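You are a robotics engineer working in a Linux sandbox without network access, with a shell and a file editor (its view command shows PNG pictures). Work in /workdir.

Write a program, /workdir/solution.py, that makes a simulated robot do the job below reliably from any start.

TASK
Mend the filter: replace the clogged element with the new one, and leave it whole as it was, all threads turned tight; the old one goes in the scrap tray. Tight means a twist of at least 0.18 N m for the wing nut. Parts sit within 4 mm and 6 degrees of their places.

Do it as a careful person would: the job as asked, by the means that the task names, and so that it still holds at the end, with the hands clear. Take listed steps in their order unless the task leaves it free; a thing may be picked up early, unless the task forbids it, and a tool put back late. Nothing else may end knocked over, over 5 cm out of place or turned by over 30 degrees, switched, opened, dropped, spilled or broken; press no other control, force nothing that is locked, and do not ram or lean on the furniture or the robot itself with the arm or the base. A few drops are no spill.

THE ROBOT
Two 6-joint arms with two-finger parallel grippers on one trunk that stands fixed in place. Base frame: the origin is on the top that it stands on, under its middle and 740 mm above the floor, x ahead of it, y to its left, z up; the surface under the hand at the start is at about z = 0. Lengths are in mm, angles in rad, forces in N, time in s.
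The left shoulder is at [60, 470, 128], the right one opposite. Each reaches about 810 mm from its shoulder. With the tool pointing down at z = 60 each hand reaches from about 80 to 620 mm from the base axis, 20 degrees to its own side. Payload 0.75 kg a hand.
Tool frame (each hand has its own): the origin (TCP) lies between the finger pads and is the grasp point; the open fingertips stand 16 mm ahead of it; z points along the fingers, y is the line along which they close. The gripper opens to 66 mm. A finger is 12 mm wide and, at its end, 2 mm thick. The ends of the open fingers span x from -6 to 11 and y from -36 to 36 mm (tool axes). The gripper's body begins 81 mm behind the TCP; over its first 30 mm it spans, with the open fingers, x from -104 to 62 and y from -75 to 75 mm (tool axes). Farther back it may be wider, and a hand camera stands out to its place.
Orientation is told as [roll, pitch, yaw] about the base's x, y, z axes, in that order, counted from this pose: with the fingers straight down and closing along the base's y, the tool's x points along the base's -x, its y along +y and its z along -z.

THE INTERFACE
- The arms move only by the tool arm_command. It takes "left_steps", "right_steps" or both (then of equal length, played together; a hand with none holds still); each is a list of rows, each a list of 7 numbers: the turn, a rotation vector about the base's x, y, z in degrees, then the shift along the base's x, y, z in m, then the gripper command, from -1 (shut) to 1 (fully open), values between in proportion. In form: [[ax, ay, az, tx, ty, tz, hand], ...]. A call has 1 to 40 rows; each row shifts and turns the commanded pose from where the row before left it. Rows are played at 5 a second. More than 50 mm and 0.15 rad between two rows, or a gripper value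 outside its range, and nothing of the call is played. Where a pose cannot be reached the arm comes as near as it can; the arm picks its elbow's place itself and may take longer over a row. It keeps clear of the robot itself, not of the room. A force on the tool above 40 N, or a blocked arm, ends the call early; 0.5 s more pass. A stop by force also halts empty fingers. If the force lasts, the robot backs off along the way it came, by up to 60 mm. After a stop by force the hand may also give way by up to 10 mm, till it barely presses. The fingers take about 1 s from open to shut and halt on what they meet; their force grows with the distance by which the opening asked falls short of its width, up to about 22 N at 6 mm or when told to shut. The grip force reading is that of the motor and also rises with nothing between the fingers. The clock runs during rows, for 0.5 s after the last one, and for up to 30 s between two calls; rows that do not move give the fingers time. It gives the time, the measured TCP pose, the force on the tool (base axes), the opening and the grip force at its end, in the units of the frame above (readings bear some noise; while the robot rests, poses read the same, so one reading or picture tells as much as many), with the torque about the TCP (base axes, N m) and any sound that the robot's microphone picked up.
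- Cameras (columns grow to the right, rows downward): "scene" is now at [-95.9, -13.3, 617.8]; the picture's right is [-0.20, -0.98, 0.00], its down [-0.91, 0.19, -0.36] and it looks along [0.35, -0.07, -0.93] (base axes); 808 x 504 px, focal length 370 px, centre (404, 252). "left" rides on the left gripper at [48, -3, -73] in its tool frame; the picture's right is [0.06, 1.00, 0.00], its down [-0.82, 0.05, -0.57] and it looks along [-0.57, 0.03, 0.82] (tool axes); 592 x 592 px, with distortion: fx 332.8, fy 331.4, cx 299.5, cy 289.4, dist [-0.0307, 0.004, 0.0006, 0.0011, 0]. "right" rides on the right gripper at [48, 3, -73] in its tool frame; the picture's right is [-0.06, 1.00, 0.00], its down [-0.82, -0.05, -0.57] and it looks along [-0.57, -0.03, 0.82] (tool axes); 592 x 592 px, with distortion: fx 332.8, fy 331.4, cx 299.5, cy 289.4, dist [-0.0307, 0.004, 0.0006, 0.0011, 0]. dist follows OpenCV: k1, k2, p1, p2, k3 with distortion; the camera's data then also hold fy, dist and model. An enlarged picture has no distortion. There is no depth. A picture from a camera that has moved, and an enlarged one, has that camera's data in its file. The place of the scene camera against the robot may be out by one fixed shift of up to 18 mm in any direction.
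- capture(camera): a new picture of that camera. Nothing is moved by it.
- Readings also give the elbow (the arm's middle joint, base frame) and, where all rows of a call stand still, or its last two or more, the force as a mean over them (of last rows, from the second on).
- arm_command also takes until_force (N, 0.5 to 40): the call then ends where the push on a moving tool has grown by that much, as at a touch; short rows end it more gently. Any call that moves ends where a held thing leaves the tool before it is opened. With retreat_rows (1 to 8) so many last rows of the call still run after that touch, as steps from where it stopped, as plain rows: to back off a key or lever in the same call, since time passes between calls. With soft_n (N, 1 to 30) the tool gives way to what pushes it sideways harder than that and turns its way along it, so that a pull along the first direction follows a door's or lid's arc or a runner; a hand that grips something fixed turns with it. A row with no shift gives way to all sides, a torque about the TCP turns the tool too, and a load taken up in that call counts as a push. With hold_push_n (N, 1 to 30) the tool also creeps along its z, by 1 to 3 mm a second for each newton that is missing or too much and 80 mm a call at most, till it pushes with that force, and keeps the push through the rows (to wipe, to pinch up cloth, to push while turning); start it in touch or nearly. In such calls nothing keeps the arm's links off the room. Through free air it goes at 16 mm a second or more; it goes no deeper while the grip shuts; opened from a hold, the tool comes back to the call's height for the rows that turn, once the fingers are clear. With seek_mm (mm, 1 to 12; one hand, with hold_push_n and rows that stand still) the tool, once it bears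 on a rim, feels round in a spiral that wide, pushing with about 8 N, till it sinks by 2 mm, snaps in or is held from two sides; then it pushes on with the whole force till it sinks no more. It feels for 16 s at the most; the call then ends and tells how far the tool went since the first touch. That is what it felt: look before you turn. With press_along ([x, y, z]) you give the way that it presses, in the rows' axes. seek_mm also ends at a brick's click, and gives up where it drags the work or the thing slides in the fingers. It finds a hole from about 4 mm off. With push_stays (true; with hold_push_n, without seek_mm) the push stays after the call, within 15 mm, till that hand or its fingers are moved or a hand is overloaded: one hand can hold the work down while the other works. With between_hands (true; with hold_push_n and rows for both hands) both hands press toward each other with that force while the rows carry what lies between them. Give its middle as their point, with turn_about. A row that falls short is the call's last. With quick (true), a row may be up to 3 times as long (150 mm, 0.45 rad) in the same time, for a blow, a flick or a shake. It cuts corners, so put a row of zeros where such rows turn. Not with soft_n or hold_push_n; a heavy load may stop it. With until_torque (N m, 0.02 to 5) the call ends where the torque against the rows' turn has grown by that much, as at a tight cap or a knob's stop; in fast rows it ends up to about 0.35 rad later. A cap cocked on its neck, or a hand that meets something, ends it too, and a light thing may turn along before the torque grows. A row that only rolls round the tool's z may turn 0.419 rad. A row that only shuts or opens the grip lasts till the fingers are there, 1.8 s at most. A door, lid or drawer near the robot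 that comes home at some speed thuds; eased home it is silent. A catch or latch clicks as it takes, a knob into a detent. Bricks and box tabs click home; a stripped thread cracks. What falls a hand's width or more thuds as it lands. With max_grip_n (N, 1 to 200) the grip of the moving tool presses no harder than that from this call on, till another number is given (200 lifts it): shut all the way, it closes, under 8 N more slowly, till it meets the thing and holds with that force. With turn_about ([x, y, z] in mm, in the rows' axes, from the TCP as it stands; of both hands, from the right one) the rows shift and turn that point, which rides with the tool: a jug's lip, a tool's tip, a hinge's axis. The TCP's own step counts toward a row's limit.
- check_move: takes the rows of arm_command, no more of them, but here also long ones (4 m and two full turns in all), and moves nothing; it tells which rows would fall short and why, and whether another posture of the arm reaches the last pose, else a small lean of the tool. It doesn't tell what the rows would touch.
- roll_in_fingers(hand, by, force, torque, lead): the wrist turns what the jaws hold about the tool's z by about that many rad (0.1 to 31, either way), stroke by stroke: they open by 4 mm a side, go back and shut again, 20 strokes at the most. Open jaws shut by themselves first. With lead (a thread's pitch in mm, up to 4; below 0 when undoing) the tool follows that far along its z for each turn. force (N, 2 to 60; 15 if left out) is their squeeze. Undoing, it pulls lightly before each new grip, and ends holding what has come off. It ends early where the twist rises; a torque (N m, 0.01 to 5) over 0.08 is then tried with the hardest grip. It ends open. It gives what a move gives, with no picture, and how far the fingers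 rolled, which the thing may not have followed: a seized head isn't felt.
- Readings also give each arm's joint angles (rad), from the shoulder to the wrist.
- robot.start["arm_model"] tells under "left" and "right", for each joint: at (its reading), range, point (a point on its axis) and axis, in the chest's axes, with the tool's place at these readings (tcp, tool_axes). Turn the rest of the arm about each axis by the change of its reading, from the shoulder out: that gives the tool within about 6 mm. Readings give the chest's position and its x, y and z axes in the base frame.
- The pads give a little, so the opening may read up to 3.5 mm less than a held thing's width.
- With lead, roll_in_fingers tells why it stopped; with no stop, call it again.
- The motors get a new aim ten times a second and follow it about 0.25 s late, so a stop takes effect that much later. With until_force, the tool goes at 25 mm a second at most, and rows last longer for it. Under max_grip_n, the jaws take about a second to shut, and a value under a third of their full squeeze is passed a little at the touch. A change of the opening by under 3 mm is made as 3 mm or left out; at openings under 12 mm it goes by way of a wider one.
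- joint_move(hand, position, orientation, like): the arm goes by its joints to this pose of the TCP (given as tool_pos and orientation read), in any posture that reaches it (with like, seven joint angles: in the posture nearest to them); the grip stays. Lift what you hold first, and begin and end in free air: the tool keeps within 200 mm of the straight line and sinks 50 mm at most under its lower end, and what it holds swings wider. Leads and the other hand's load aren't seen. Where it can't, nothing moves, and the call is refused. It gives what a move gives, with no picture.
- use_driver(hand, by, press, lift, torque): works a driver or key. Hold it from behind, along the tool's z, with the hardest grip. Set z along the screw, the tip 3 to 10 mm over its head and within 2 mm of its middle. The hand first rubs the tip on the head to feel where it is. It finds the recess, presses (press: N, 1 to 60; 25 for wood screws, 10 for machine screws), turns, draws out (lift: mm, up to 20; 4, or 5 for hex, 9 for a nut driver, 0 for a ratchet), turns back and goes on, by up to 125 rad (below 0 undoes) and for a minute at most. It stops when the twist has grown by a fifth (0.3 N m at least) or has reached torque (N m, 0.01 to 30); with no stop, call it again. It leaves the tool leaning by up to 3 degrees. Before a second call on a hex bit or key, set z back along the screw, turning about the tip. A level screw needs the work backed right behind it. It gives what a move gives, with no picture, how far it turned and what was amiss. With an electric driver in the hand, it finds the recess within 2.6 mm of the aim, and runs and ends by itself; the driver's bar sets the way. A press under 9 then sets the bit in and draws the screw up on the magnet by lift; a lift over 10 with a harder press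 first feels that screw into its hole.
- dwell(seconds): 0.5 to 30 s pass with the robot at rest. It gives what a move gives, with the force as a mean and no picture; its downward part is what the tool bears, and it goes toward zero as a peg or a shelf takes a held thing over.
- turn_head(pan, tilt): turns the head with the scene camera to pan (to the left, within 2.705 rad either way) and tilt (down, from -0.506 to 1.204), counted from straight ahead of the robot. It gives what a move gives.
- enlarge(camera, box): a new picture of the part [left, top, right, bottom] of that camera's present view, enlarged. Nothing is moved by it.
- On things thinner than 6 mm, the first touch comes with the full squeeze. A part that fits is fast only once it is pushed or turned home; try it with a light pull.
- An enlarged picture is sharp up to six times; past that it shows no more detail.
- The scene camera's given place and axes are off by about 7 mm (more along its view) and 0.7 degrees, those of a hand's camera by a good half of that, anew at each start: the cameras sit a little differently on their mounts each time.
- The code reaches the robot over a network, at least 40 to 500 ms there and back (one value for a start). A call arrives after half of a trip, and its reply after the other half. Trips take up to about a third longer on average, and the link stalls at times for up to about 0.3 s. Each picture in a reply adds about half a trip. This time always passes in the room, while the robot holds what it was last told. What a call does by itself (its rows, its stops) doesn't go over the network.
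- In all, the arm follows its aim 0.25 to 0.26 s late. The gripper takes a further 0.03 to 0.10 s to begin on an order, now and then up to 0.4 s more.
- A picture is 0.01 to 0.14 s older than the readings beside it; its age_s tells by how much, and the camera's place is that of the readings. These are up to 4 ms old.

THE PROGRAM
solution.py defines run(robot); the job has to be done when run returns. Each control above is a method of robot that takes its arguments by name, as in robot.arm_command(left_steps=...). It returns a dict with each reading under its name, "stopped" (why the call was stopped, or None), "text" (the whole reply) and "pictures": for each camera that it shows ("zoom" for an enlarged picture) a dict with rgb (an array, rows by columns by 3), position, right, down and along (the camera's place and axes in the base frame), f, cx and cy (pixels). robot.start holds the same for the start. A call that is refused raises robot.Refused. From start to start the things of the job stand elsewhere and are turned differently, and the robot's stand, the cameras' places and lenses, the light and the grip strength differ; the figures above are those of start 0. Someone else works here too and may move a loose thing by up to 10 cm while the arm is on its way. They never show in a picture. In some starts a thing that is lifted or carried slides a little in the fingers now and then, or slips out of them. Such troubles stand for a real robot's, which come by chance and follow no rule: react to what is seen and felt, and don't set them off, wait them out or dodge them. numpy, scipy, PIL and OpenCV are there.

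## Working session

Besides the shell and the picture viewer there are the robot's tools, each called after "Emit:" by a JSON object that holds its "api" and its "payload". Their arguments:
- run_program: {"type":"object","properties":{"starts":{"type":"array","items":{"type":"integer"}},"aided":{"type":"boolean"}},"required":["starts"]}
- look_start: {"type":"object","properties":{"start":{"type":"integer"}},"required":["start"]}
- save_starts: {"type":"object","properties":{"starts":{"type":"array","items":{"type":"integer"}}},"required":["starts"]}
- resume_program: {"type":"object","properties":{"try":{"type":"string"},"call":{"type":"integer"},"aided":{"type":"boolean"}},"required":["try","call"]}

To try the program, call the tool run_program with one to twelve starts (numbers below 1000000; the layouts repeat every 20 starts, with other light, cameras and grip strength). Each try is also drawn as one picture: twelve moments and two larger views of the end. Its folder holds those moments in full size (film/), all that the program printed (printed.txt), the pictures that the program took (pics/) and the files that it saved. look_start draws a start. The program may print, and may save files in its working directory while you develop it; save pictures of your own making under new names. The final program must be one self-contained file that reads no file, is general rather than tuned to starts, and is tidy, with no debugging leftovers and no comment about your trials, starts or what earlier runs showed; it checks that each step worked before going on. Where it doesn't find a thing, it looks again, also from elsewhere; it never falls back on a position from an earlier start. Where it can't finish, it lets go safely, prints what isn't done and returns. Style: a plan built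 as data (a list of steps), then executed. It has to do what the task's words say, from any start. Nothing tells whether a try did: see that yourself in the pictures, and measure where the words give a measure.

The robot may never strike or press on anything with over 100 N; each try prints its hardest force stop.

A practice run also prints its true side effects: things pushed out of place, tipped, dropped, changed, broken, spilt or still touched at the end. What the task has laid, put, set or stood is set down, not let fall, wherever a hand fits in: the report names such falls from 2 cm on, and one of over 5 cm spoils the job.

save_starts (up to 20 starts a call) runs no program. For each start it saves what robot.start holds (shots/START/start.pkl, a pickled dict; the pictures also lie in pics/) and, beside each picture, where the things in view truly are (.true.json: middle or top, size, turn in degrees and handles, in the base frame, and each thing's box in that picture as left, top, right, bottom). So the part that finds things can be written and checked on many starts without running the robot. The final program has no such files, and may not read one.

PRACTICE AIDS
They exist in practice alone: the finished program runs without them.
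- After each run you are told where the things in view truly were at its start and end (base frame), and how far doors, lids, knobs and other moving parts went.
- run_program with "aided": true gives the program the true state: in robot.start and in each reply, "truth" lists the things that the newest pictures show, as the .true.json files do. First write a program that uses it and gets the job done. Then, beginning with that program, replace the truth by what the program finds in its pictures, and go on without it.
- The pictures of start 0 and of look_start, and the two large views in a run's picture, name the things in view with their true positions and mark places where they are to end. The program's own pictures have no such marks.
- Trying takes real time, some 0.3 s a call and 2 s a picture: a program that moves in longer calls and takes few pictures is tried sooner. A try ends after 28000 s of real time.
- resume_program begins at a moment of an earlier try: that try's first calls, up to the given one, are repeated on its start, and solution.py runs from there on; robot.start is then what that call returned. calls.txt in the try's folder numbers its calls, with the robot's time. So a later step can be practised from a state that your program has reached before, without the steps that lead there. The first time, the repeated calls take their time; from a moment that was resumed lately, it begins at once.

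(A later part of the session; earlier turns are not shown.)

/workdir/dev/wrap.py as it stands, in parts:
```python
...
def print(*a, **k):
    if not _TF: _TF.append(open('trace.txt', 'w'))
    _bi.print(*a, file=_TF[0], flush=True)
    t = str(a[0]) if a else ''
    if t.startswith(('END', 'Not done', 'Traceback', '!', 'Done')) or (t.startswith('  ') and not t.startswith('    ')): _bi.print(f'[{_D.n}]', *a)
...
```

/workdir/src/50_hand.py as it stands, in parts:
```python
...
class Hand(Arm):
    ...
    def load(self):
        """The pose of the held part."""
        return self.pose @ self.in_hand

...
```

View /tmp/a.png

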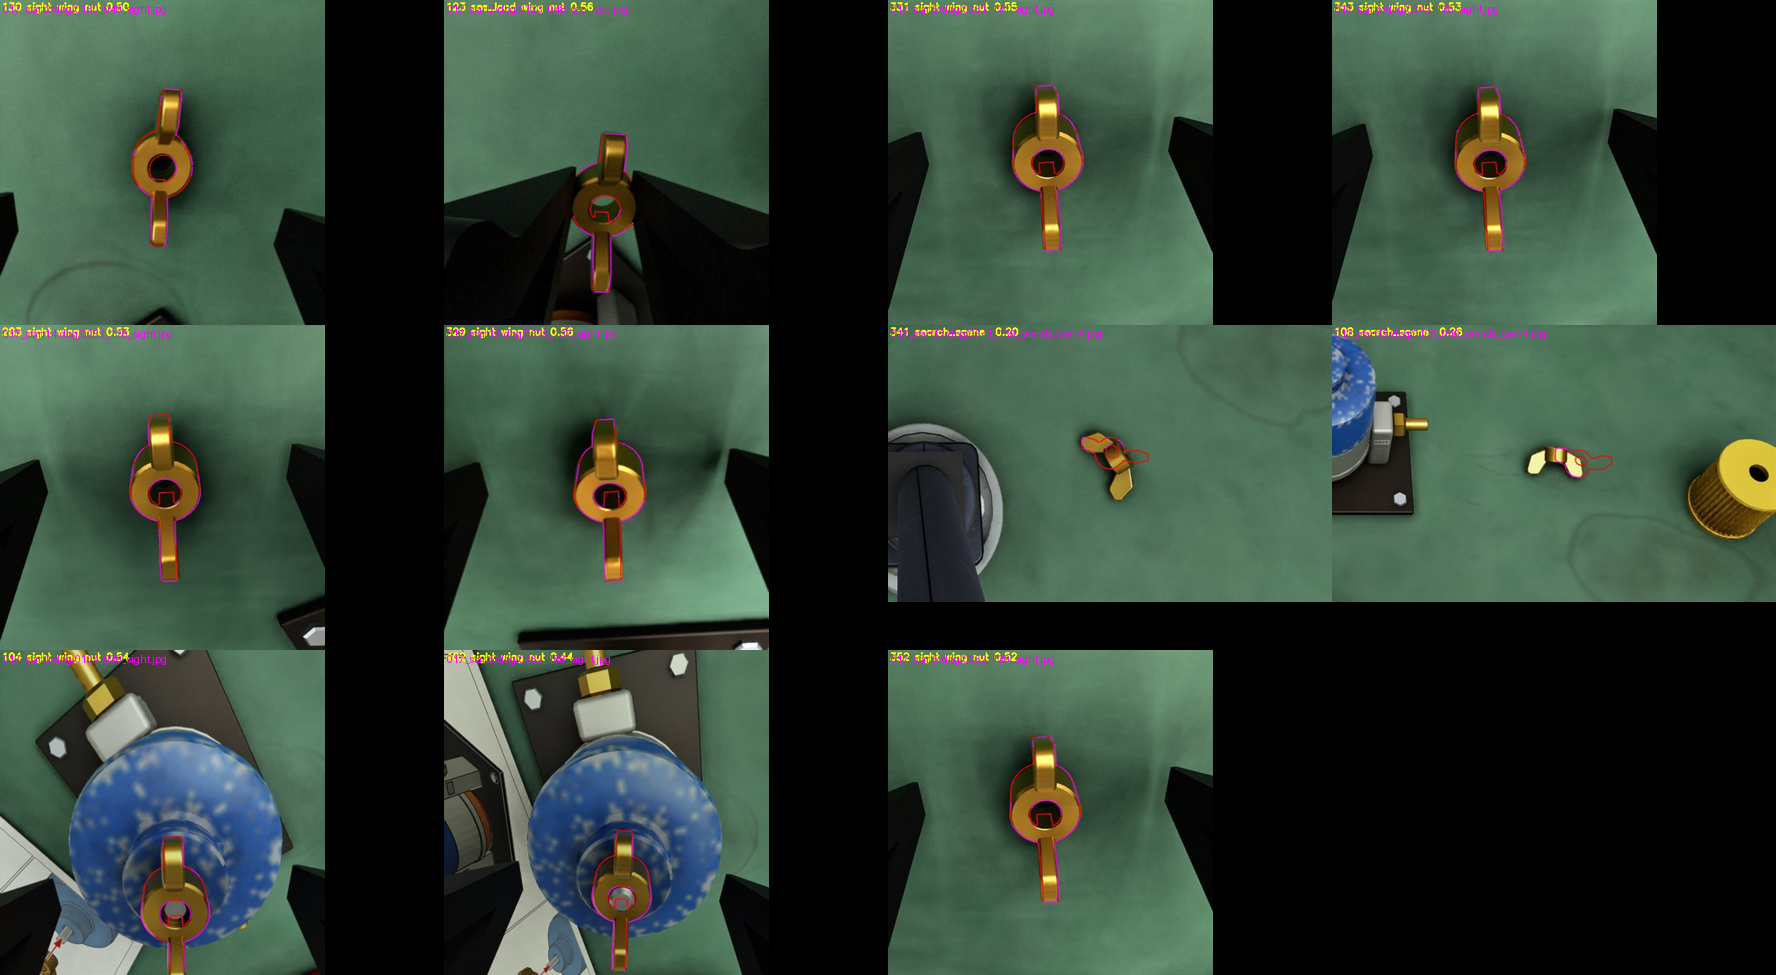

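```bash
cd /workdir && for s in 0 2 4 5 6 8 9 10 12 13 14 19; do echo "== $s: $(grep find_lens runs/017_start$s/trace.txt | sed -e 's/.*\[\([0-9]*\)\] [0-9]*s find_lens *share \([0-9.]*\) moved \(\[[^]]*\]\).*/\1:\2\3/' -e 's/  */ /g' | tr '\n' ' ')"; done; for s in 4 5 6 8 10 12 14; do echo "== $s"; awk '/=== STEP 5/,/=== STEP 9/' runs/017_start$s/trace.txt | grep "lower\|STOP\|=== STEP" | sed -e 's/ sag.*//' -e 's/  */ /g' -e 's/stopped in \(row [0-9]*\).*got |/\1/' -e 's/ M \[[^]]*\]//' -e 's/ off.*//' | cut -c1-170; done
```

```text
== 0: 2:0.52[-2.5 -1.3 -2.1] 4:0.79[ 2.4 5.3 -0.7] 15:0.59[-1.3 -1.2 3.6] 110:0.90[-2. -0.3 4.1] 
== 2: 2:0.42[ 7. -3.6 5.6] 4:0.85[-9.4 4.5 2.4] 
== 4: 2:0.71[ 8.7 -1.2 -5. ] 4:0.86[ 0.6 2.2 -2.1] 15:0.83[ 0.1 -0.1 -0.1] 
== 5: 2:0.73[ 3.3 5.9 -1.1] 4:0.82[ 0.7 -1.5 -4.6] 124:0.85[ 0. -0. -0.1] 
== 6: 2:0.72[-4.9 2.8 -0.6] 4:0.88[-4.4 -5.6 2.3] 186:0.87[ 0.1 -0.1 0.3] 
== 8: 2:0.60[ 3.2 8.4 -4.9] 4:0.83[-1.9 0.2 -2.8] 
== 9: 2:0.82[-2.2 5.8 -2. ] 4:0.88[-1.4 0.8 1.2] 
== 10: 2:0.84[-1.1 -2. 5.3] 4:0.73[ 3.5 5.1 -7.1] 179:0.71[ 0.1 0.1 -0.1] 
== 12: 2:0.74[-1.1 -0.1 1.8] 4:0.86[-4.2 -1.2 2.8] 15:0.87[ 0. -0.1 0.2] 
== 13: 2:0.89[-4.2 -1.4 3.1] 4:0.82[-4.3 -0.6 -1.7] 
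== 14: 2:0.80[-0.1 1.4 4.5] 4:0.78[-2. 3.8 -3.5] 15:0.87[ 0. -0. 0.2] 167:0.74[-0. 0.1 0.1] 
== 19: 2:0.85[ 0.4 -0.4 1.9] 4:0.86[-4.1 2. 2. ] 
== 4
=== STEP 5 at call 202, t=373.8
 [226] STOP row 2 [] [243.3, -4.7, 231.5] [-2.7, 8.1, -4.9] [-0.04, -0.08, 0.03]
 [227] STOP row 5 [] [243.3, -4.3, 234.9] [-3.6, 8.8, -5.5] [-0.07, -0.05, 0.03]
 [227] 420s lower True l at [241.9 -4.6 227.7] yaw -73 J6 -0.10 o 54.3 F [-3.6 8.8 -5.5] load [241.9 -5.6 166. ] [-0. -0.1]
 [228] STOP None | [] [242.9, -4.6, 149.5] [2.2, -7.0, 0.4] [0.08, 0.05, 0.04]
 [229] 436s lower True l at [242.4 -5.7 102.1] yaw -73 J6 -0.13 o 54.3 F [-0.3 -1.4 2.1] load [242.9 -7.7 40.5] [-0.5 0.8]
=== STEP 6 at call 233, t=441.1
 [248] STOP stopped in row 15 (right hand): the force on the tool passed its limit at 53 N (the readings are from after the stop); the commanded pose is now the measured 
 [253] STOP row 9 ['stops so far: 1, the hardest at 53 N'] [192.5, -277.8, 19.8] [0.4, -0.3, -1.1] [0.08, -0.04, -0.01]
 [254] STOP row 3 ['stops so far: 1, the hardest at 53 N'] [192.6, -278.7, 18.8] [0.7, -0.6, -0.5] [0.09, 0.01, 0.06]
 [255] STOP row 3 ['stops so far: 1, the hardest at 53 N'] [192.8, -278.7, 17.7] [0.9, -0.8, -1.1] [0.07, 0.04, 0.06]
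 [256] STOP row 3 ['stops so far: 1, the hardest at 53 N'] [193.6, -277.6, 17.3] [0.3, -2.3, -0.8] [0.08, 0.02, 0.05]
 [256] 490s lower True r at [ 177.8 -281.3 13.5] yaw 103 J6 -0.64 o 27.4 F [ 0.3 -2.3 -0.8] load [ 178.2 -283.4 -6.3] [0.3 1. ]
 [276] STOP stopped in row 16 (right hand): the force on the tool passed its limit at 41 N (the readings are from after the stop); the commanded pose is now the measured 
 [277] STOP None | ['stops so far: 2, the hardest at 53 N'] [259.5, 6.8, 183.1] [0.1, -0.2, -0.1] [-0.04, 0.04, -0.09]
 [282] STOP row 7 ['stops so far: 2, the hardest at 53 N'] [194.2, -271.3, 19.7] [0.3, -0.9, 0.6] [0.13, -0.01, 0.07]
 [283] STOP row 2 ['stops so far: 2, the hardest at 53 N'] [194.4, -271.2, 19.6] [0.1, -0.6, 0.2] [0.08, 0.01, 0.0]
 [283] 538s lower True r at [ 178.4 -274.4 15.6] yaw 105 J6 -0.55 o 27.4 F [ 0.1 -0.6 0.2] load [ 179.6 -280.4 -1.5] [-0.1 0.6]
 [303] STOP stopped in row 17 (right hand): the force on the tool passed its limit at 42 N (the readings are from after the stop); the commanded pose is now the measured 
 [308] STOP row 7 ['stops so far: 3, the hardest at 53 N'] [194.0, -269.1, 18.9] [1.7, 1.6, -1.3] [0.08, 0.03, 0.04]
 [309] STOP row 2 ['stops so far: 3, the hardest at 53 N'] [194.2, -269.4, 18.9] [-0.3, -1.3, 0.8] [0.05, 0.03, 0.04]
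 [309] 584s lower True r at [ 178.2 -273.2 14.8] yaw 105 J6 -0.52 o 27.4 F [-0.3 -1.3 0.8] load [ 179.3 -279.3 -0.6] [-0.1 0. ]
 [343] STOP stopped in row 16 (right hand): the force on the tool passed its limit at 45 N (the readings are from after the stop); the commanded pose is now the measured 
=== STEP 10 at call 343, t=636.0
 [344] STOP None | ['stops so far: 4, the hardest at 53 N'] [257.1, 6.4, 182.5] [-1.2, -3.4, 0.1] [0.09, -0.01, -0.02]
 [345] STOP stopped in row 5 (right hand): the force on the tool passed its limit at 49 N (the readings are from after the stop); the commanded pose is now the measured o
 [350] STOP row 10 ['stops so far: 5, the hardest at 53 N'] [195.3, -271.5, 19.2] [0.3, 0.5, 2.0] [0.14, -0.06, 0.0]
 [351] STOP row 3 ['stops so far: 5, the hardest at 53 N'] [194.5, -272.0, 19.3] [-1.0, 1.9, 2.4] [0.11, -0.05, 0.03]
 [351] 653s lower True r at [ 179.4 -276.4 14.6] yaw 104 J6 -0.50 o 25.1 F [-1. 1.9 2.4] load [ 179.3 -279.2 -2.1] [-0.1 0. ]
== 5
=== STEP 5 at call 212, t=395.3
 [241] STOP row 34 [] [252.6, 1.7, 98.5] [-2.8, -5.1, -1.9] [0.09, 0.01, 0.01]
 [242] STOP row 3 [] [251.3, 3.1, 98.3] [-0.5, -3.1, -1.3] [0.09, -0.05, 0.03]
 [242] 460s lower True r at [232.5 0.2 98.3] yaw 76 J6 -0.10 o 54.3 F [-0.5 -3.1 -1.3] load [232.7 -0.8 37.1] [0.1 0.9]
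=== STEP 6 at call 246, t=464.4
 [271] STOP row 3 [] [250.3, 2.8, 178.9] [-3.6, 8.7, -4.7] [-0.07, -0.05, 0.02]
 [272] STOP row 4 [] [250.2, 3.5, 187.2] [-4.5, 11.9, -4.6] [-0.11, 0.03, -0.02]
 [272] 517s lower True l at [233.5 -0.1 182.6] yaw -73 J6 -0.08 o 27.8 F [-4.5 11.9 -4.6] load [233. 2. 166.7] [-0.5 -0.7]
 [273] STOP stopped in row 3 (left hand): it sank and bears again, or is held from two sides; the commanded pose is now the measured one | ['the left tool went since the 
 [274] STOP row 2 [] [249.5, 3.1, 126.3] [-2.7, 8.4, -3.2] [-0.08, -0.01, -0.02]
 [274] 526s lower True l at [232.8 -0.5 121.7] yaw -73 J6 -0.08 o 27.8 F [-2.7 8.4 -3.2] load [232.3 1.5 105.8] [-0.5 -0.4]
=== STEP 7 at call 278, t=530.7
 [319] 592s lower True l at [233. 0.7 144.1] yaw -75 J6 -0.12 o 33.5 F [ 4.1 -9.7 5.1] load [233. 0.1 75.4] [-0.1 0.6]
=== STEP 8 at call 322, t=595.3
 [383] 702s lower True r at [232.8 -3.4 169.9] yaw 75 J6 -0.12 o 16.5 F [4.2 7.8 5.8] load [233.8 -0.1 151.2] [-0.8 -1.4]
=== STEP 9 at call 386, t=706.0
== 6
=== STEP 5 at call 183, t=257.1
 [216] STOP row 35 [] [250.6, 46.8, 107.3] [0.4, 1.7, 0.3] [0.15, 0.02, -0.01]
 [217] STOP row 4 [] [250.2, 49.0, 107.4] [-0.4, -1.7, 0.4] [0.1, -0.04, 0.01]
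 [217] 301s lower True r at [245.1 44.3 102.3] yaw 77 J6 -0.12 o 55.2 F [-0.4 -1.7 0.4] load [246.2 46.1 38.1] [-0.7 -1.6]
=== STEP 6 at call 221, t=305.0
 [238] STOP row 9 [] [247.0, 41.3, 154.9] [-2.5, 7.3, -2.3] [-0.06, 0.02, 0.0]
 [239] STOP row 9 [] [247.1, 41.3, 142.3] [-3.6, 6.6, -3.2] [-0.12, -0.05, 0.03]
 [240] STOP row 9 [] [247.4, 41.8, 119.8] [-1.1, 4.5, -2.7] [-0.1, -0.08, -0.03]
 [241] STOP row 4 [] [247.9, 41.0, 119.4] [1.1, 0.0, 0.5] [0.0, -0.03, 0.02]
 [241] 338s lower True l at [245.2 41.1 120.4] yaw -75 J6 -0.07 o 28.0 F [1.1 0. 0.5] load [245.4 42.6 105.4] [-0.6 -0.4]
=== STEP 7 at call 245, t=341.6
 [285] STOP row 12 [] [247.2, 43.1, 145.4] [0.4, 1.6, -1.3] [-0.12, -0.03, -0.11]
 [286] STOP row 4 [] [247.4, 42.6, 145.4] [-0.1, -1.6, 1.9] [0.17, -0.07, 0.02]
 [286] 384s lower True l at [245.1 40.8 143.8] yaw -73 J6 -0.06 o 33.6 F [-0.1 -1.6 1.9] load [245.6 40.8 74.1] [-0.2 0.1]
=== STEP 8 at call 290, t=388.0
 [306] STOP row 4 [] [248.3, 43.6, 176.7] [-0.2, -1.7, -0.6] [-0.07, -0.06, 0.03]
 [307] STOP row 2 [] [248.6, 43.0, 176.5] [0.4, -2.4, 1.0] [0.06, -0.03, 0.02]
 [307] 408s lower True l at [244.9 42.2 176.4] yaw -75 J6 -0.10 o 16.7 F [ 0.4 -2.4 1. ] load [245.1 41.3 155.9] [ 0.1 -0.2]
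 [308] STOP stopped in row 3 (left hand): it sank and bears again, or is held from two sides; the commanded pose is now the measured one | ['the left tool went since the 
 [309] STOP row 2 [] [247.5, 42.3, 169.1] [0.5, -1.1, 3.7] [0.17, 0.01, 0.01]
 [309] 422s lower True l at [243.8 41.5 169. ] yaw -75 J6 -0.11 o 16.8 F [ 0.5 -1.1 3.7] load [244.2 40. 148.5] [-0.4 1.6]
=== STEP 9 at call 313, t=425.7
== 8
=== STEP 5 at call 188, t=263.6
 [206] STOP row 3 [] [293.3, 98.5, 228.6] [-2.8, 5.7, -3.6] [-0.03, -0.08, 0.0]
 [207] STOP row 34 [] [296.8, 96.4, 105.2] [-0.2, 0.0, 0.9] [0.0, 0.06, -0.02]
 [208] 296s lower True l at [305.8 105. 100.4] yaw -58 J6 -0.04 o 54.8 F [ 4.1 -2.6 0.6] load [305.1 105.7 38.1] [ 0.1 -0.3]
=== STEP 6 at call 212, t=299.1
 [236] STOP row 11 [] [295.3, 97.2, 149.5] [-3.0, 3.5, -2.9] [-0.12, -0.14, 0.07]
 [237] STOP row 4 [] [295.1, 97.2, 146.2] [-2.6, 3.0, -3.3] [-0.16, -0.03, -0.03]
 [238] STOP row 9 [] [294.2, 97.6, 128.0] [-2.9, 4.2, -2.0] [-0.04, -0.09, 0.03]
 [239] STOP row 2 [] [294.5, 97.4, 127.0] [0.7, -0.2, -0.4] [-0.04, -0.06, 0.0]
 [240] STOP row 2 [] [294.0, 97.9, 126.5] [-2.4, 2.5, -1.5] [-0.06, -0.1, 0.0]
 [240] 334s lower True l at [303.4 106.4 123.9] yaw -59 J6 -0.04 o 27.0 F [-2.4 2.5 -1.5] load [301.9 107.9 105.8] [0.3 0.5]
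=== STEP 7 at call 244, t=338.2
 [266] STOP row 13 [] [293.5, 99.7, 148.7] [-0.9, 1.2, -1.7] [-0.08, -0.13, 0.06]
 [267] STOP row 3 [] [293.5, 99.7, 148.7] [-2.1, 2.6, -4.1] [-0.17, -0.16, 0.06]
 [267] 365s lower True l at [303.5 107.8 144.5] yaw -60 J6 -0.05 o 32.4 F [-2.1 2.6 -4.1] load [303.7 106.9 74.5] [-0.2 0.1]
=== STEP 8 at call 271, t=368.7
 [292] STOP row 4 [] [291.3, 101.6, 179.7] [-3.2, 3.9, -2.1] [-0.08, -0.11, 0.0]
 [293] STOP row 3 [] [291.4, 100.7, 179.6] [0.2, 0.5, -0.1] [-0.06, -0.12, 0.05]
 [293] 393s lower True l at [302.3 107.1 176.5] yaw -60 J6 -0.04 o 16.6 F [ 0.2 0.5 -0.1] load [302.6 106.3 156.7] [-0.1 -0.2]
 [294] STOP stopped in row 3 (left hand): it sank and bears again, or is held from two sides; the commanded pose is now the measured one | ['the left tool went since the 
 [295] STOP row 3 [] [293.7, 98.5, 172.0] [-2.6, 2.4, -4.6] [-0.2, -0.06, 0.03]
 [295] 401s lower True l at [304.6 104.9 168.9] yaw -60 J6 -0.04 o 16.6 F [-2.6 2.4 -4.6] load [304.9 103.9 149.1] [0. 0.2]
=== STEP 9 at call 299, t=405.4
== 10
=== STEP 5 at call 202, t=299.1
 [220] STOP row 34 [] [252.1, -50.0, 101.6] [0.7, 0.1, -0.2] [0.22, 0.02, -0.01]
 [221] STOP row 3 [] [251.9, -51.0, 101.5] [-0.2, -2.5, -0.7] [0.2, 0.01, -0.02]
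 [221] 330s lower True r at [250.9 -52.3 98.3] yaw 61 J6 0.14 o 54.9 F [-0.2 -2.5 -0.7] load [251.3 -51.2 37.3] [0. 0.3]
=== STEP 6 at call 225, t=334.0
 [242] STOP row 18 [] [252.8, -51.2, 123.8] [0.6, 1.8, 0.0] [0.0, -0.03, 0.0]
 [243] STOP row 3 [] [252.8, -50.9, 123.8] [-1.2, -0.9, -0.1] [0.06, -0.04, 0.0]
 [243] 361s lower True r at [251.9 -51.7 121.5] yaw 75 J6 -0.12 o 27.6 F [-1.2 -0.9 -0.1] load [252.2 -50.6 104.4] [-0.3 -0.7]
=== STEP 7 at call 247, t=364.7
 [273] STOP row 12 [] [252.6, -50.6, 150.3] [-0.8, -0.6, -1.6] [0.03, -0.08, -0.02]
 [274] STOP row 3 [] [252.1, -51.3, 150.2] [-2.3, -4.4, -2.1] [0.16, -0.05, -0.03]
 [274] 396s lower True r at [251. -51.9 147.3] yaw 60 J6 0.14 o 32.5 F [-2.3 -4.4 -2.1] load [251.1 -50.4 74.9] [-0.2 -0.6]
=== STEP 8 at call 278, t=399.3
 [299] STOP row 6 [] [251.9, -52.8, 172.6] [0.2, 0.4, -2.2] [0.1, -0.01, 0.02]
 [300] STOP row 2 [] [251.9, -52.7, 172.6] [-2.7, -4.9, -5.1] [0.25, 0.0, 0.02]
 [300] 429s lower True r at [251.4 -52.5 170.5] yaw 75 J6 -0.12 o 16.4 F [-2.7 -4.9 -5.1] load [251.8 -50.4 150.4] [-0. -0.2]
=== STEP 9 at call 304, t=432.5
== 12
=== STEP 5 at call 190, t=278.8
 [216] STOP row 3 [] [199.6, 5.1, 223.6] [-0.2, -5.5, -4.1] [0.08, 0.04, 0.0]
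 [217] STOP row 3 [] [199.4, 4.3, 234.7] [0.1, -0.7, -0.6] [0.0, 0.09, -0.02]
 [217] 318s lower True r at [193.8 -24.5 234.2] yaw 76 J6 -0.07 o 54.6 F [ 0.1 -0.7 -0.6] load [194. -23.3 173. ] [-0.3 -0.3]
 [218] STOP None | [] [199.6, 4.2, 147.5] [1.8, 5.4, -0.8] [0.04, 0.01, 0.07]
 [219] 334s lower True r at [194.8 -24.6 101.1] yaw 76 J6 -0.07 o 54.6 F [-0.1 1.5 2.5] load [194.9 -22.5 39.9] [-0.2 -1.2]
=== STEP 6 at call 223, t=337.8
 [250] STOP row 14 [] [200.9, 7.5, 149.2] [-0.4, -2.1, -2.9] [0.13, -0.08, 0.01]
 [251] STOP row 3 [] [200.7, 7.6, 150.1] [-2.8, -8.2, -4.8] [0.15, -0.11, 0.0]
 [251] 369s lower True r at [195.5 -20.5 150.5] yaw 75 J6 -0.05 o 26.9 F [-2.8 -8.2 -4.8] load [193.9 -24.5 124.1] [ 0.2 -0. ]
 [252] STOP None | ['the right tool went since the first touch: [0.2, 0.0, -2.9]'] [201.0, 7.8, 130.0] [-3.0, -8.3, 5.7] [0.02, -0.08, -0.14]
 [253] STOP row 3 [] [200.4, 6.2, 131.4] [-2.7, -11.4, -2.0] [0.02, -0.1, 0.01]
 [253] 388s lower True r at [195.2 -21.9 131.8] yaw 75 J6 -0.04 o 26.9 F [ -2.7 -11.4 -2. ] load [193.6 -26.2 105.5] [0.3 0.7]
=== STEP 7 at call 257, t=392.4
 [315] STOP row 6 [] [194.5, 0.8, 183.5] [-0.4, 0.3, -2.1] [-0.11, 0.03, -0.05]
 [316] STOP row 2 [] [193.9, 2.7, 183.3] [-1.6, 6.1, -3.4] [-0.09, 0.01, -0.01]
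 [316] 452s lower True l at [192.9 -19.9 178.8] yaw -75 J6 0.06 o 33.5 F [-1.6 6.1 -3.4] load [193.5 -22. 108.9] [-0.4 0.9]
 [317] STOP stopped in row 3 (left hand): it sank and bears again, or is held from two sides; the commanded pose is now the measured one | ['the left tool went since the 
 [318] STOP row 3 [] [193.9, -6.5, 145.6] [-1.8, 6.9, -2.4] [-0.15, -0.11, 0.06]
 [318] 467s lower True l at [192.9 -29.1 141.1] yaw -76 J6 0.06 o 33.5 F [-1.8 6.9 -2.4] load [193.4 -31.9 71.2] [-0.4 1.5]
=== STEP 8 at call 322, t=470.6
 [335] STOP stopped in row 5 (right hand): the held thing left the tool; the commanded pose is now the measured one | [] [207.9, -137.5, 165.4] [-0.5, -0.1, 0.2] [-0.02, 
=== STEP 10 at call 344, t=500.4
== 14
=== STEP 5 at call 187, t=276.2
 [204] STOP row 35 [] [345.6, -40.2, 104.8] [3.6, 4.1, 3.5] [-0.11, 0.13, 0.04]
 [205] STOP row 3 [] [345.6, -39.7, 104.9] [2.4, 2.9, 3.5] [-0.14, 0.14, 0.01]
 [205] 307s lower True r at [352.9 -62.9 98.9] yaw 58 J6 -0.01 o 53.9 F [2.4 2.9 3.5] load [353.1 -61.9 36.8] [-0.4 -0.7]
=== STEP 6 at call 209, t=310.4
 [226] STOP row 18 [] [341.9, -42.6, 124.4] [-3.7, -6.3, -1.3] [0.06, -0.02, 0.08]
 [227] STOP row 3 [] [343.1, -41.3, 124.6] [3.0, 3.3, 2.6] [-0.14, 0.1, 0.0]
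 [227] 336s lower True r at [351.3 -63.9 120.3] yaw 59 J6 -0.01 o 27.1 F [3. 3.3 2.6] load [352.4 -61.5 104.7] [-0.5 -0.3]
=== STEP 7 at call 231, t=339.7
 [269] STOP row 3 [] [343.5, -42.2, 182.1] [-2.5, -3.1, -3.1] [0.08, 0.0, 0.0]
 [270] STOP row 7 [] [343.4, -42.4, 176.8] [-0.6, -2.3, -4.7] [0.07, -0.03, -0.01]
 [271] STOP row 3 [] [343.7, -42.0, 185.2] [2.9, 4.6, 1.6] [-0.03, 0.04, 0.0]
 [271] 380s lower True r at [352.1 -64.2 180.3] yaw 60 J6 -0.02 o 32.3 F [2.9 4.6 1.6] load [351.6 -64.6 110.8] [0.3 0.5]
 [272] STOP None | ['the right tool went since the first touch: [0.5, 1.7, -1.8]'] [343.7, -39.8, 147.6] [-3.5, -5.5, 3.9] [0.06, -0.17, -0.17]
 [273] STOP row 2 [] [343.4, -40.3, 147.7] [-5.3, -8.2, -4.6] [0.18, -0.06, 0.0]
 [273] 401s lower True r at [351.8 -62.5 142.8] yaw 60 J6 -0.03 o 32.3 F [-5.3 -8.2 -4.6] load [351.4 -62.7 73.3] [0.2 0.4]
=== STEP 8 at call 277, t=404.5
 [311] STOP row 7 [] [343.1, -41.0, 175.9] [-4.3, -7.1, -6.1] [0.21, -0.12, -0.02]
 [312] STOP row 3 [] [343.2, -40.9, 175.8] [-5.2, -6.5, -5.2] [0.2, -0.15, 0.01]
 [312] 449s lower True r at [352.4 -62.5 171.1] yaw 60 J6 -0.01 o 16.5 F [-5.2 -6.5 -5.2] load [352.1 -63.1 151.4] [-0.1 -0.1]
=== STEP 9 at call 316, t=453.4
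```

```bash
cd /workdir && ls runs/017_start2/pics | sed -n '1,8p;60,70p' && cat runs/017_start2/calls.txt | sed -n '1,12p' | cut -c1-150 && cat runs/017_start2/pics/$(ls runs/017_start2/pics | grep zoom | grep -v true | grep json | head -1) | head -c 600; python3 - <<'EOF'
import pickle
r=pickle.load(open('/workdir/runs/017_start19/log.pkl','rb'))[-1]
for t in r['truth']: print(t)
EOF
```

```text
000_left.json
000_left.png
000_right.json
000_right.png
000_scene.json
000_scene.png
002_zoom.json
002_zoom.png
126_zoom.png
133_zoom.json
133_zoom.png
135_zoom.json
135_zoom.png
141_zoom.json
141_zoom.png
145_zoom.json
145_zoom.png
148_zoom.json
148_zoom.png
1 1.1 s joint_move
2 1.2 s enlarge
3 2.6 s joint_move
4 2.7 s enlarge
5 4.0 s turn_head
6 4.1 s capture
7 4.3 s enlarge
8 4.8 s capture
9 4.9 s enlarge
10 5.2 s capture
11 5.3 s enlarge
12 5.6 s capture
{"position": [159.3, -431.5, 426.8], "right": [0.0617, 0.998, 0.0087], "down": [0.8039, -0.0548, 0.5922], "along": [0.5915, -0.0295, -0.8057], "f": 448.7, "cx": 299.7, "cy": 316.9, "age_s": 0.037}{'name': 'new element', 'centre': [154.0, -323.0, 33.0], 'size': [55.0, 55.0, 66.0], 'yaw': -74.0, 'tilt': 0, 'foot_top_z': [0.0, 66.0]}
{'name': 'filter cover', 'centre': [200.0, 0.0, 110.0], 'size': [78.0, 78.0, 68.0], 'yaw': -90.0, 'tilt': 0, 'foot_top_z': [76.0, 144.0]}
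{'name': 'wing nut', 'centre': [189.0, -192.0, 8.0], 'size': [45.0, 18.0, 24.0], 'yaw': 85.0, 'tilt': 119, 'foot_top_z': [-5.0, 21.0]}
{'name': 'scrap tray', 'top': [200.0, 270.0, 4.0], 'size': [134.0, 124.0], 'yaw': -90.0}
{'name': 'scrap tray', 'centre': [200.0, 270.0, 15.0], 'size': [150.0, 140.0, 30.0], 'yaw': -90.0, 'tilt': 0, 'foot_top_z': [0.0, 30.0]}
{'name': 'spray can', 'centre': [510.0, 560.0, 100.0], 'size': [60.0, 60.0, 200.0], 'yaw': -90.0, 'tilt': 0, 'foot_top_z': [0.0, 200.0]}
{'name': 'fuel filter box', 'centre': [520.0, -455.0, 45.0], 'size': [75.0, 75.0, 90.0], 'yaw': -93.0, 'tilt': 0, 'foot_top_z': [0.0, 90.0]}
{'name': 'fuel filter box', 'centre': [510.0, -550.0, 45.0], 'size': [75.0, 75.0, 90.0], 'yaw': -85.0, 'tilt': 0, 'foot_top_z': [0.0, 90.0]}
```

```bash
cd /workdir && ls -la . src dev tools && wc -l src/*.py && cat src/10_geom.py src/20_shapes.py
```

```text
.:
total 112
drwxr-xr-x  9 agent agent  4096 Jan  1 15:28 .
drwxr-xr-x 22 root  root   4096 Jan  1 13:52 ..
drwxr-xr-x  2 agent agent  4096 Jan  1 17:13 dev
-rw-r--r--  1 agent agent   295 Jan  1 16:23 mk.sh
drwxr-xr-x  2 agent agent  4096 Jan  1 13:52 pics
drwxr-xr-x 44 agent agent  4096 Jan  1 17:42 runs
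drwxr-xr-x 22 agent agent  4096 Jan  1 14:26 shots
-rw-r--r--  1 agent agent 71804 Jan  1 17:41 solution.py
drwxr-xr-x  2 agent agent  4096 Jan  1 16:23 src
drwxr-xr-x  3 agent agent  4096 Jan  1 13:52 start0
drwxr-xr-x  2 agent agent  4096 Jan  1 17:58 tools

dev:
total 184
drwxr-xr-x 2 agent agent 4096 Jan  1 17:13 .
drwxr-xr-x 9 agent agent 4096 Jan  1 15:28 ..
-rw-r--r-- 1 agent agent 1015 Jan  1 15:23 an.py
-rw-r--r-- 1 agent agent 1117 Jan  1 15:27 an2.py
-rw-r--r-- 1 agent agent 1184 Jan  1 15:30 an3.py
-rw-r--r-- 1 agent agent  966 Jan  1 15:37 an4.py
-rw-r--r-- 1 agent agent 1049 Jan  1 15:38 an5.py
-rw-r--r-- 1 agent agent 1529 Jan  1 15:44 an6.py
-rw-r--r-- 1 agent agent 4533 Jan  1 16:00 arm_old.py
-rw-r--r-- 1 agent agent  794 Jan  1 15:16 ba0.pkl
-rw-r--r-- 1 agent agent 2350 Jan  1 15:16 ba0.py
-rw-r--r-- 1 agent agent 1086 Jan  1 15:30 bot0.py
-rw-r--r-- 1 agent agent 2153 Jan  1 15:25 c1.pkl
-rw-r--r-- 1 agent agent  743 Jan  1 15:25 c1.py
-rw-r--r-- 1 agent agent 2320 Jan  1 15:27 c2.pkl
-rw-r--r-- 1 agent agent 1163 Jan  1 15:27 c2.py
-rw-r--r-- 1 agent agent 1072 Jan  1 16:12 c3.pkl
-rw-r--r-- 1 agent agent 2024 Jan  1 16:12 c3.py
-rw-r--r-- 1 agent agent  695 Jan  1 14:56 e1.py
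-rw-r--r-- 1 agent agent 2370 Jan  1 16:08 e10.py
-rw-r--r-- 1 agent agent 1104 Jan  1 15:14 e2.py
-rw-r--r-- 1 agent agent  505 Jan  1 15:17 e3.py
-rw-r--r-- 1 agent agent 1182 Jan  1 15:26 e4.py
-rw-r--r-- 1 agent agent  770 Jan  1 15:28 e5.py
-rw-r--r-- 1 agent agent  329 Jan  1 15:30 e6.py
-rw-r--r-- 1 agent agent 1039 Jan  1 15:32 e7.py
-rw-r--r-- 1 agent agent 1393 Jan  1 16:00 e8.py
-rw-r--r-- 1 agent agent 1632 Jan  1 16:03 e9.py
-rw-r--r-- 1 agent agent  126 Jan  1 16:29 env.py
-rw-r--r-- 1 agent agent 3097 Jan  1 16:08 hand0.py
-rw-r--r-- 1 agent agent 1059 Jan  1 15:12 kin.py
-rw-r--r-- 1 agent agent 2833 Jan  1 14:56 lib0.py
-rw-r--r-- 1 agent agent 2983 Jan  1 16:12 m1.py
-rw-r--r-- 1 agent agent 2215 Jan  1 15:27 models0.py
-rw-r--r-- 1 agent agent  695 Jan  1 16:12 t1.py
-rw-r--r-- 1 agent agent 2738 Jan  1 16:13 t2.py
-rw-r--r-- 1 agent agent 1025 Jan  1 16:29 t3.py
-rw-r--r-- 1 agent agent  623 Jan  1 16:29 t4.py
-rw-r--r-- 1 agent agent 1090 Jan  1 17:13 t5.py
-rw-r--r-- 1 agent agent 4579 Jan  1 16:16 util.py
-rw-r--r-- 1 agent agent 7513 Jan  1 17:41 wrap.py
-rw-r--r-- 1 agent agent  754 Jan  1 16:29 x_survey.py
-rw-r--r-- 1 agent agent 1034 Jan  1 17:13 x_tq.py

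src:
total 88
drwxr-xr-x 2 agent agent  4096 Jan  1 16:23 .
drwxr-xr-x 9 agent agent  4096 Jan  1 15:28 ..
-rw-r--r-- 1 agent agent  1865 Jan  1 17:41 10_geom.py
-rw-r--r-- 1 agent agent  3539 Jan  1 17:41 20_shapes.py
-rw-r--r-- 1 agent agent 13221 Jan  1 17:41 30_vision.py
-rw-r--r-- 1 agent agent  9373 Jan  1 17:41 40_arm.py
-rw-r--r-- 1 agent agent  5806 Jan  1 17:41 50_hand.py
-rw-r--r-- 1 agent agent 11474 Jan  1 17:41 60_bench.py
-rw-r--r-- 1 agent agent 17593 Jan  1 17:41 70_job.py
-rw-r--r-- 1 agent agent  1420 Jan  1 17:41 90_main.py

tools:
total 20
drwxr-xr-x 2 agent agent 4096 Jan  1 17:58 .
drwxr-xr-x 9 agent agent 4096 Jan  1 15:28 ..
-rw-r--r-- 1 agent agent  984 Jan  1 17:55 lg.py
-rw-r--r-- 1 agent agent  602 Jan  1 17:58 mont.py
-rw-r--r-- 1 agent agent  456 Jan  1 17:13 tr.sh
   76 src/10_geom.py
   79 src/20_shapes.py
  264 src/30_vision.py
  195 src/40_arm.py
  128 src/50_hand.py
  222 src/60_bench.py
  383 src/70_job.py
   41 src/90_main.py
 1388 total
import copy
from dataclasses import dataclass
from functools import cached_property

import cv2
import numpy as np
from scipy.spatial import ConvexHull
from scipy.spatial.transform import Rotation

UP = np.array([0.0, 0.0, 1.0])
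FINGERS_DOWN = np.diag([-1.0, 1.0, -1.0])


# ---------------------------------------------------------------- geometry

def rot(vector):
    return Rotation.from_rotvec(vector).as_matrix()


def rotvec(matrix):
    return Rotation.from_matrix(matrix).as_rotvec()


def unit(vector):
    return np.asarray(vector, float) / np.linalg.norm(vector)


def wrap(angle, period=2 * np.pi):
    return (angle + period / 2) % period - period / 2


def swing(a, b):
    """The smallest turn that lays direction a on direction b."""
    axis = np.cross(a, b)
    size = np.linalg.norm(axis)
    return rot(axis / size * np.arctan2(size, np.dot(a, b))) if size > 1e-9 else np.eye(3)


class Pose:
    """A rigid frame: axes R (as columns) and origin p."""

    def __init__(self, R=np.eye(3), p=(0, 0, 0)):
        self.R, self.p = np.array(R, float), np.array(p, float)

    def __matmul__(self, other):
        return Pose(self.R @ other.R, self.R @ other.p + self.p)

    def __call__(self, points):
        return np.asarray(points, float) @ self.R.T + self.p

    @property
    def inv(self):
        return Pose(self.R.T, -self.R.T @ self.p)

    @property
    def z(self):
        return self.R[:, 2]

    @property
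    def tilt(self):
        return np.degrees(np.arccos(np.clip(self.R[2, 2], -1, 1)))

    @property
    def yaw(self):
        return np.arctan2(self.R[1, 0], self.R[0, 0])

    def shifted(self, shift):
        return Pose(self.R, self.p + shift)

    def turned(self, turn, about):
        return Pose(turn @ self.R, turn @ (self.p - about) + about)


def standing(place, yaw=0.0):
    return Pose(rot(UP * yaw), place)



# ---------------------------------------------------------------- shapes (mm; each stands on its own origin)

class Solid:
    """The convex hull of some points, in one colour; weight tells how far its outline is trusted."""

    def __init__(self, points, colour="", weight=1.0):
        self.points, self.colour, self.weight = np.array(points, float), colour, weight

    @cached_property
    def planes(self):
        return np.unique(ConvexHull(self.points, qhull_options="QJ").equations.round(3), axis=0)

    def distance(self, points):
        """How far points are outside of it, at the least."""
        return (points @ self.planes[:, :3].T + self.planes[:, 3]).max(axis=1)


def lathe(*profile, sides=48, at=(0, 0)):
    angles = np.arange(sides) * 2 * np.pi / sides
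    return np.array([[at[0] + r * np.cos(a), at[1] + r * np.sin(a), z] for r, z in profile for a in angles])


def block(xs, ys, zs):
    return np.array([[x, y, z] for x in xs for y in ys for z in zs], float)


def base_shape():
    solids = [Solid(block((-54.4, 54.4), (-74, 74), (0, 6.6)), "dark")]
    solids += [Solid(lathe((5.3, 10.5), sides=6, at=(x, y)), "light", 2) for x in (-43.4, 43.4) for y in (-63, 63)]
    for side in (-1, 1):
        port = Pose([[1, 0, 0], [0, 0, side], [0, -side, 0]], (0, 0, 53.7))
        solids += [Solid(port(lathe((4.8, 63), (4.8, 81.8), sides=24)), "yellow", 2),
                   Solid(port(lathe((8.5, 56), (8.5, 63), sides=6)), "yellow", 0),
                   Solid(block((-13.2, 13.2), (38 * side, 54.3 * side), (6, 65.9)), "light", 0.3)]
    return solids + [Solid(lathe((40.5, 30), (40.5, 75)), "light", 0), Solid(lathe((38, 77)), "dark"),
                     Solid(lathe((BOWL_RADIUS, 77), (BOWL_RADIUS, BOWL_RIM)), "light")]


def stud_shape(foot):
    return [Solid(lathe((5, foot), (4.5, STUD_TOP), sides=16), "stud", 0)]


def nut_shape():
    wing = ((6, 2), (6, 12), (13.5, 23.5), (20, 23.5), (21.8, 20.4), (19.1, 8.5))
    return [Solid(lathe((9, 0), (9, 12.2)), "brass"), Solid(lathe((4.1, 12.2), sides=24), "bore")] + [
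        Solid([[x, side * y, z] for x in (-2, 2) for y, z in wing], "brass") for side in (-1, 1)]


def cover_shape():
    return [Solid(lathe((39, 0), (39, 45.8), (17, 52)), "paint"), Solid(lathe((16.5, 52), (16.5, 67)), "paint"),
            Solid(lathe((5.6, 68), sides=24), "black", 2)]


def spring_shape():
    return [Solid(lathe((14, 0), (14, 1.2)), "steel"), Solid(lathe((12.5, 2), (12.5, 15)), "coil", 0),
            Solid(lathe((14, 14.8), (14, 16)), "steel")]


def element_shape(wall, cap):
    return [Solid(lathe((27.5, 0), (27.5, 64)), wall), Solid(lathe((27.5, 65), (27.5, 66)), cap),
            Solid(lathe((6.8, 66), sides=24), "bore")]


def finger_shape(opening):
    """The two fingers, in the tool's frame."""
    return [Solid(np.vstack([block((-2.5, 7.5), side * (opening / 2 + np.array([0, 2])), [16]),
                             block((-25.5, 15), side * (opening / 2 + np.array([8.4, 23])), [-25])]), "black")
            for side in (-1, 1)]


STUD_TOP, BOWL_RIM, BOWL_RADIUS = 158.0, 82.5, 32.5
BASE = base_shape()
TRAY = [Solid(np.vstack([block((-66, 66), (-71, 71), [0]), block((-70, 70), (-75, 75), [30])]), "red")]
LEAFLET = [Solid(np.vstack([block((-96, -94), (-210, 210), [0]), block((54, 56), (-210, 210), [259])]), "paper")]
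LEAFLET_FRAME = np.vstack([LEAFLET[0].points, block([96], (-210, 210), [0])])
MAST = np.vstack([lathe((30, 0), sides=8), lathe((30, 570), sides=8, at=(-120, 0))])
ARM_FOOT = lathe((80, 0), (60, 190), sides=12)
```

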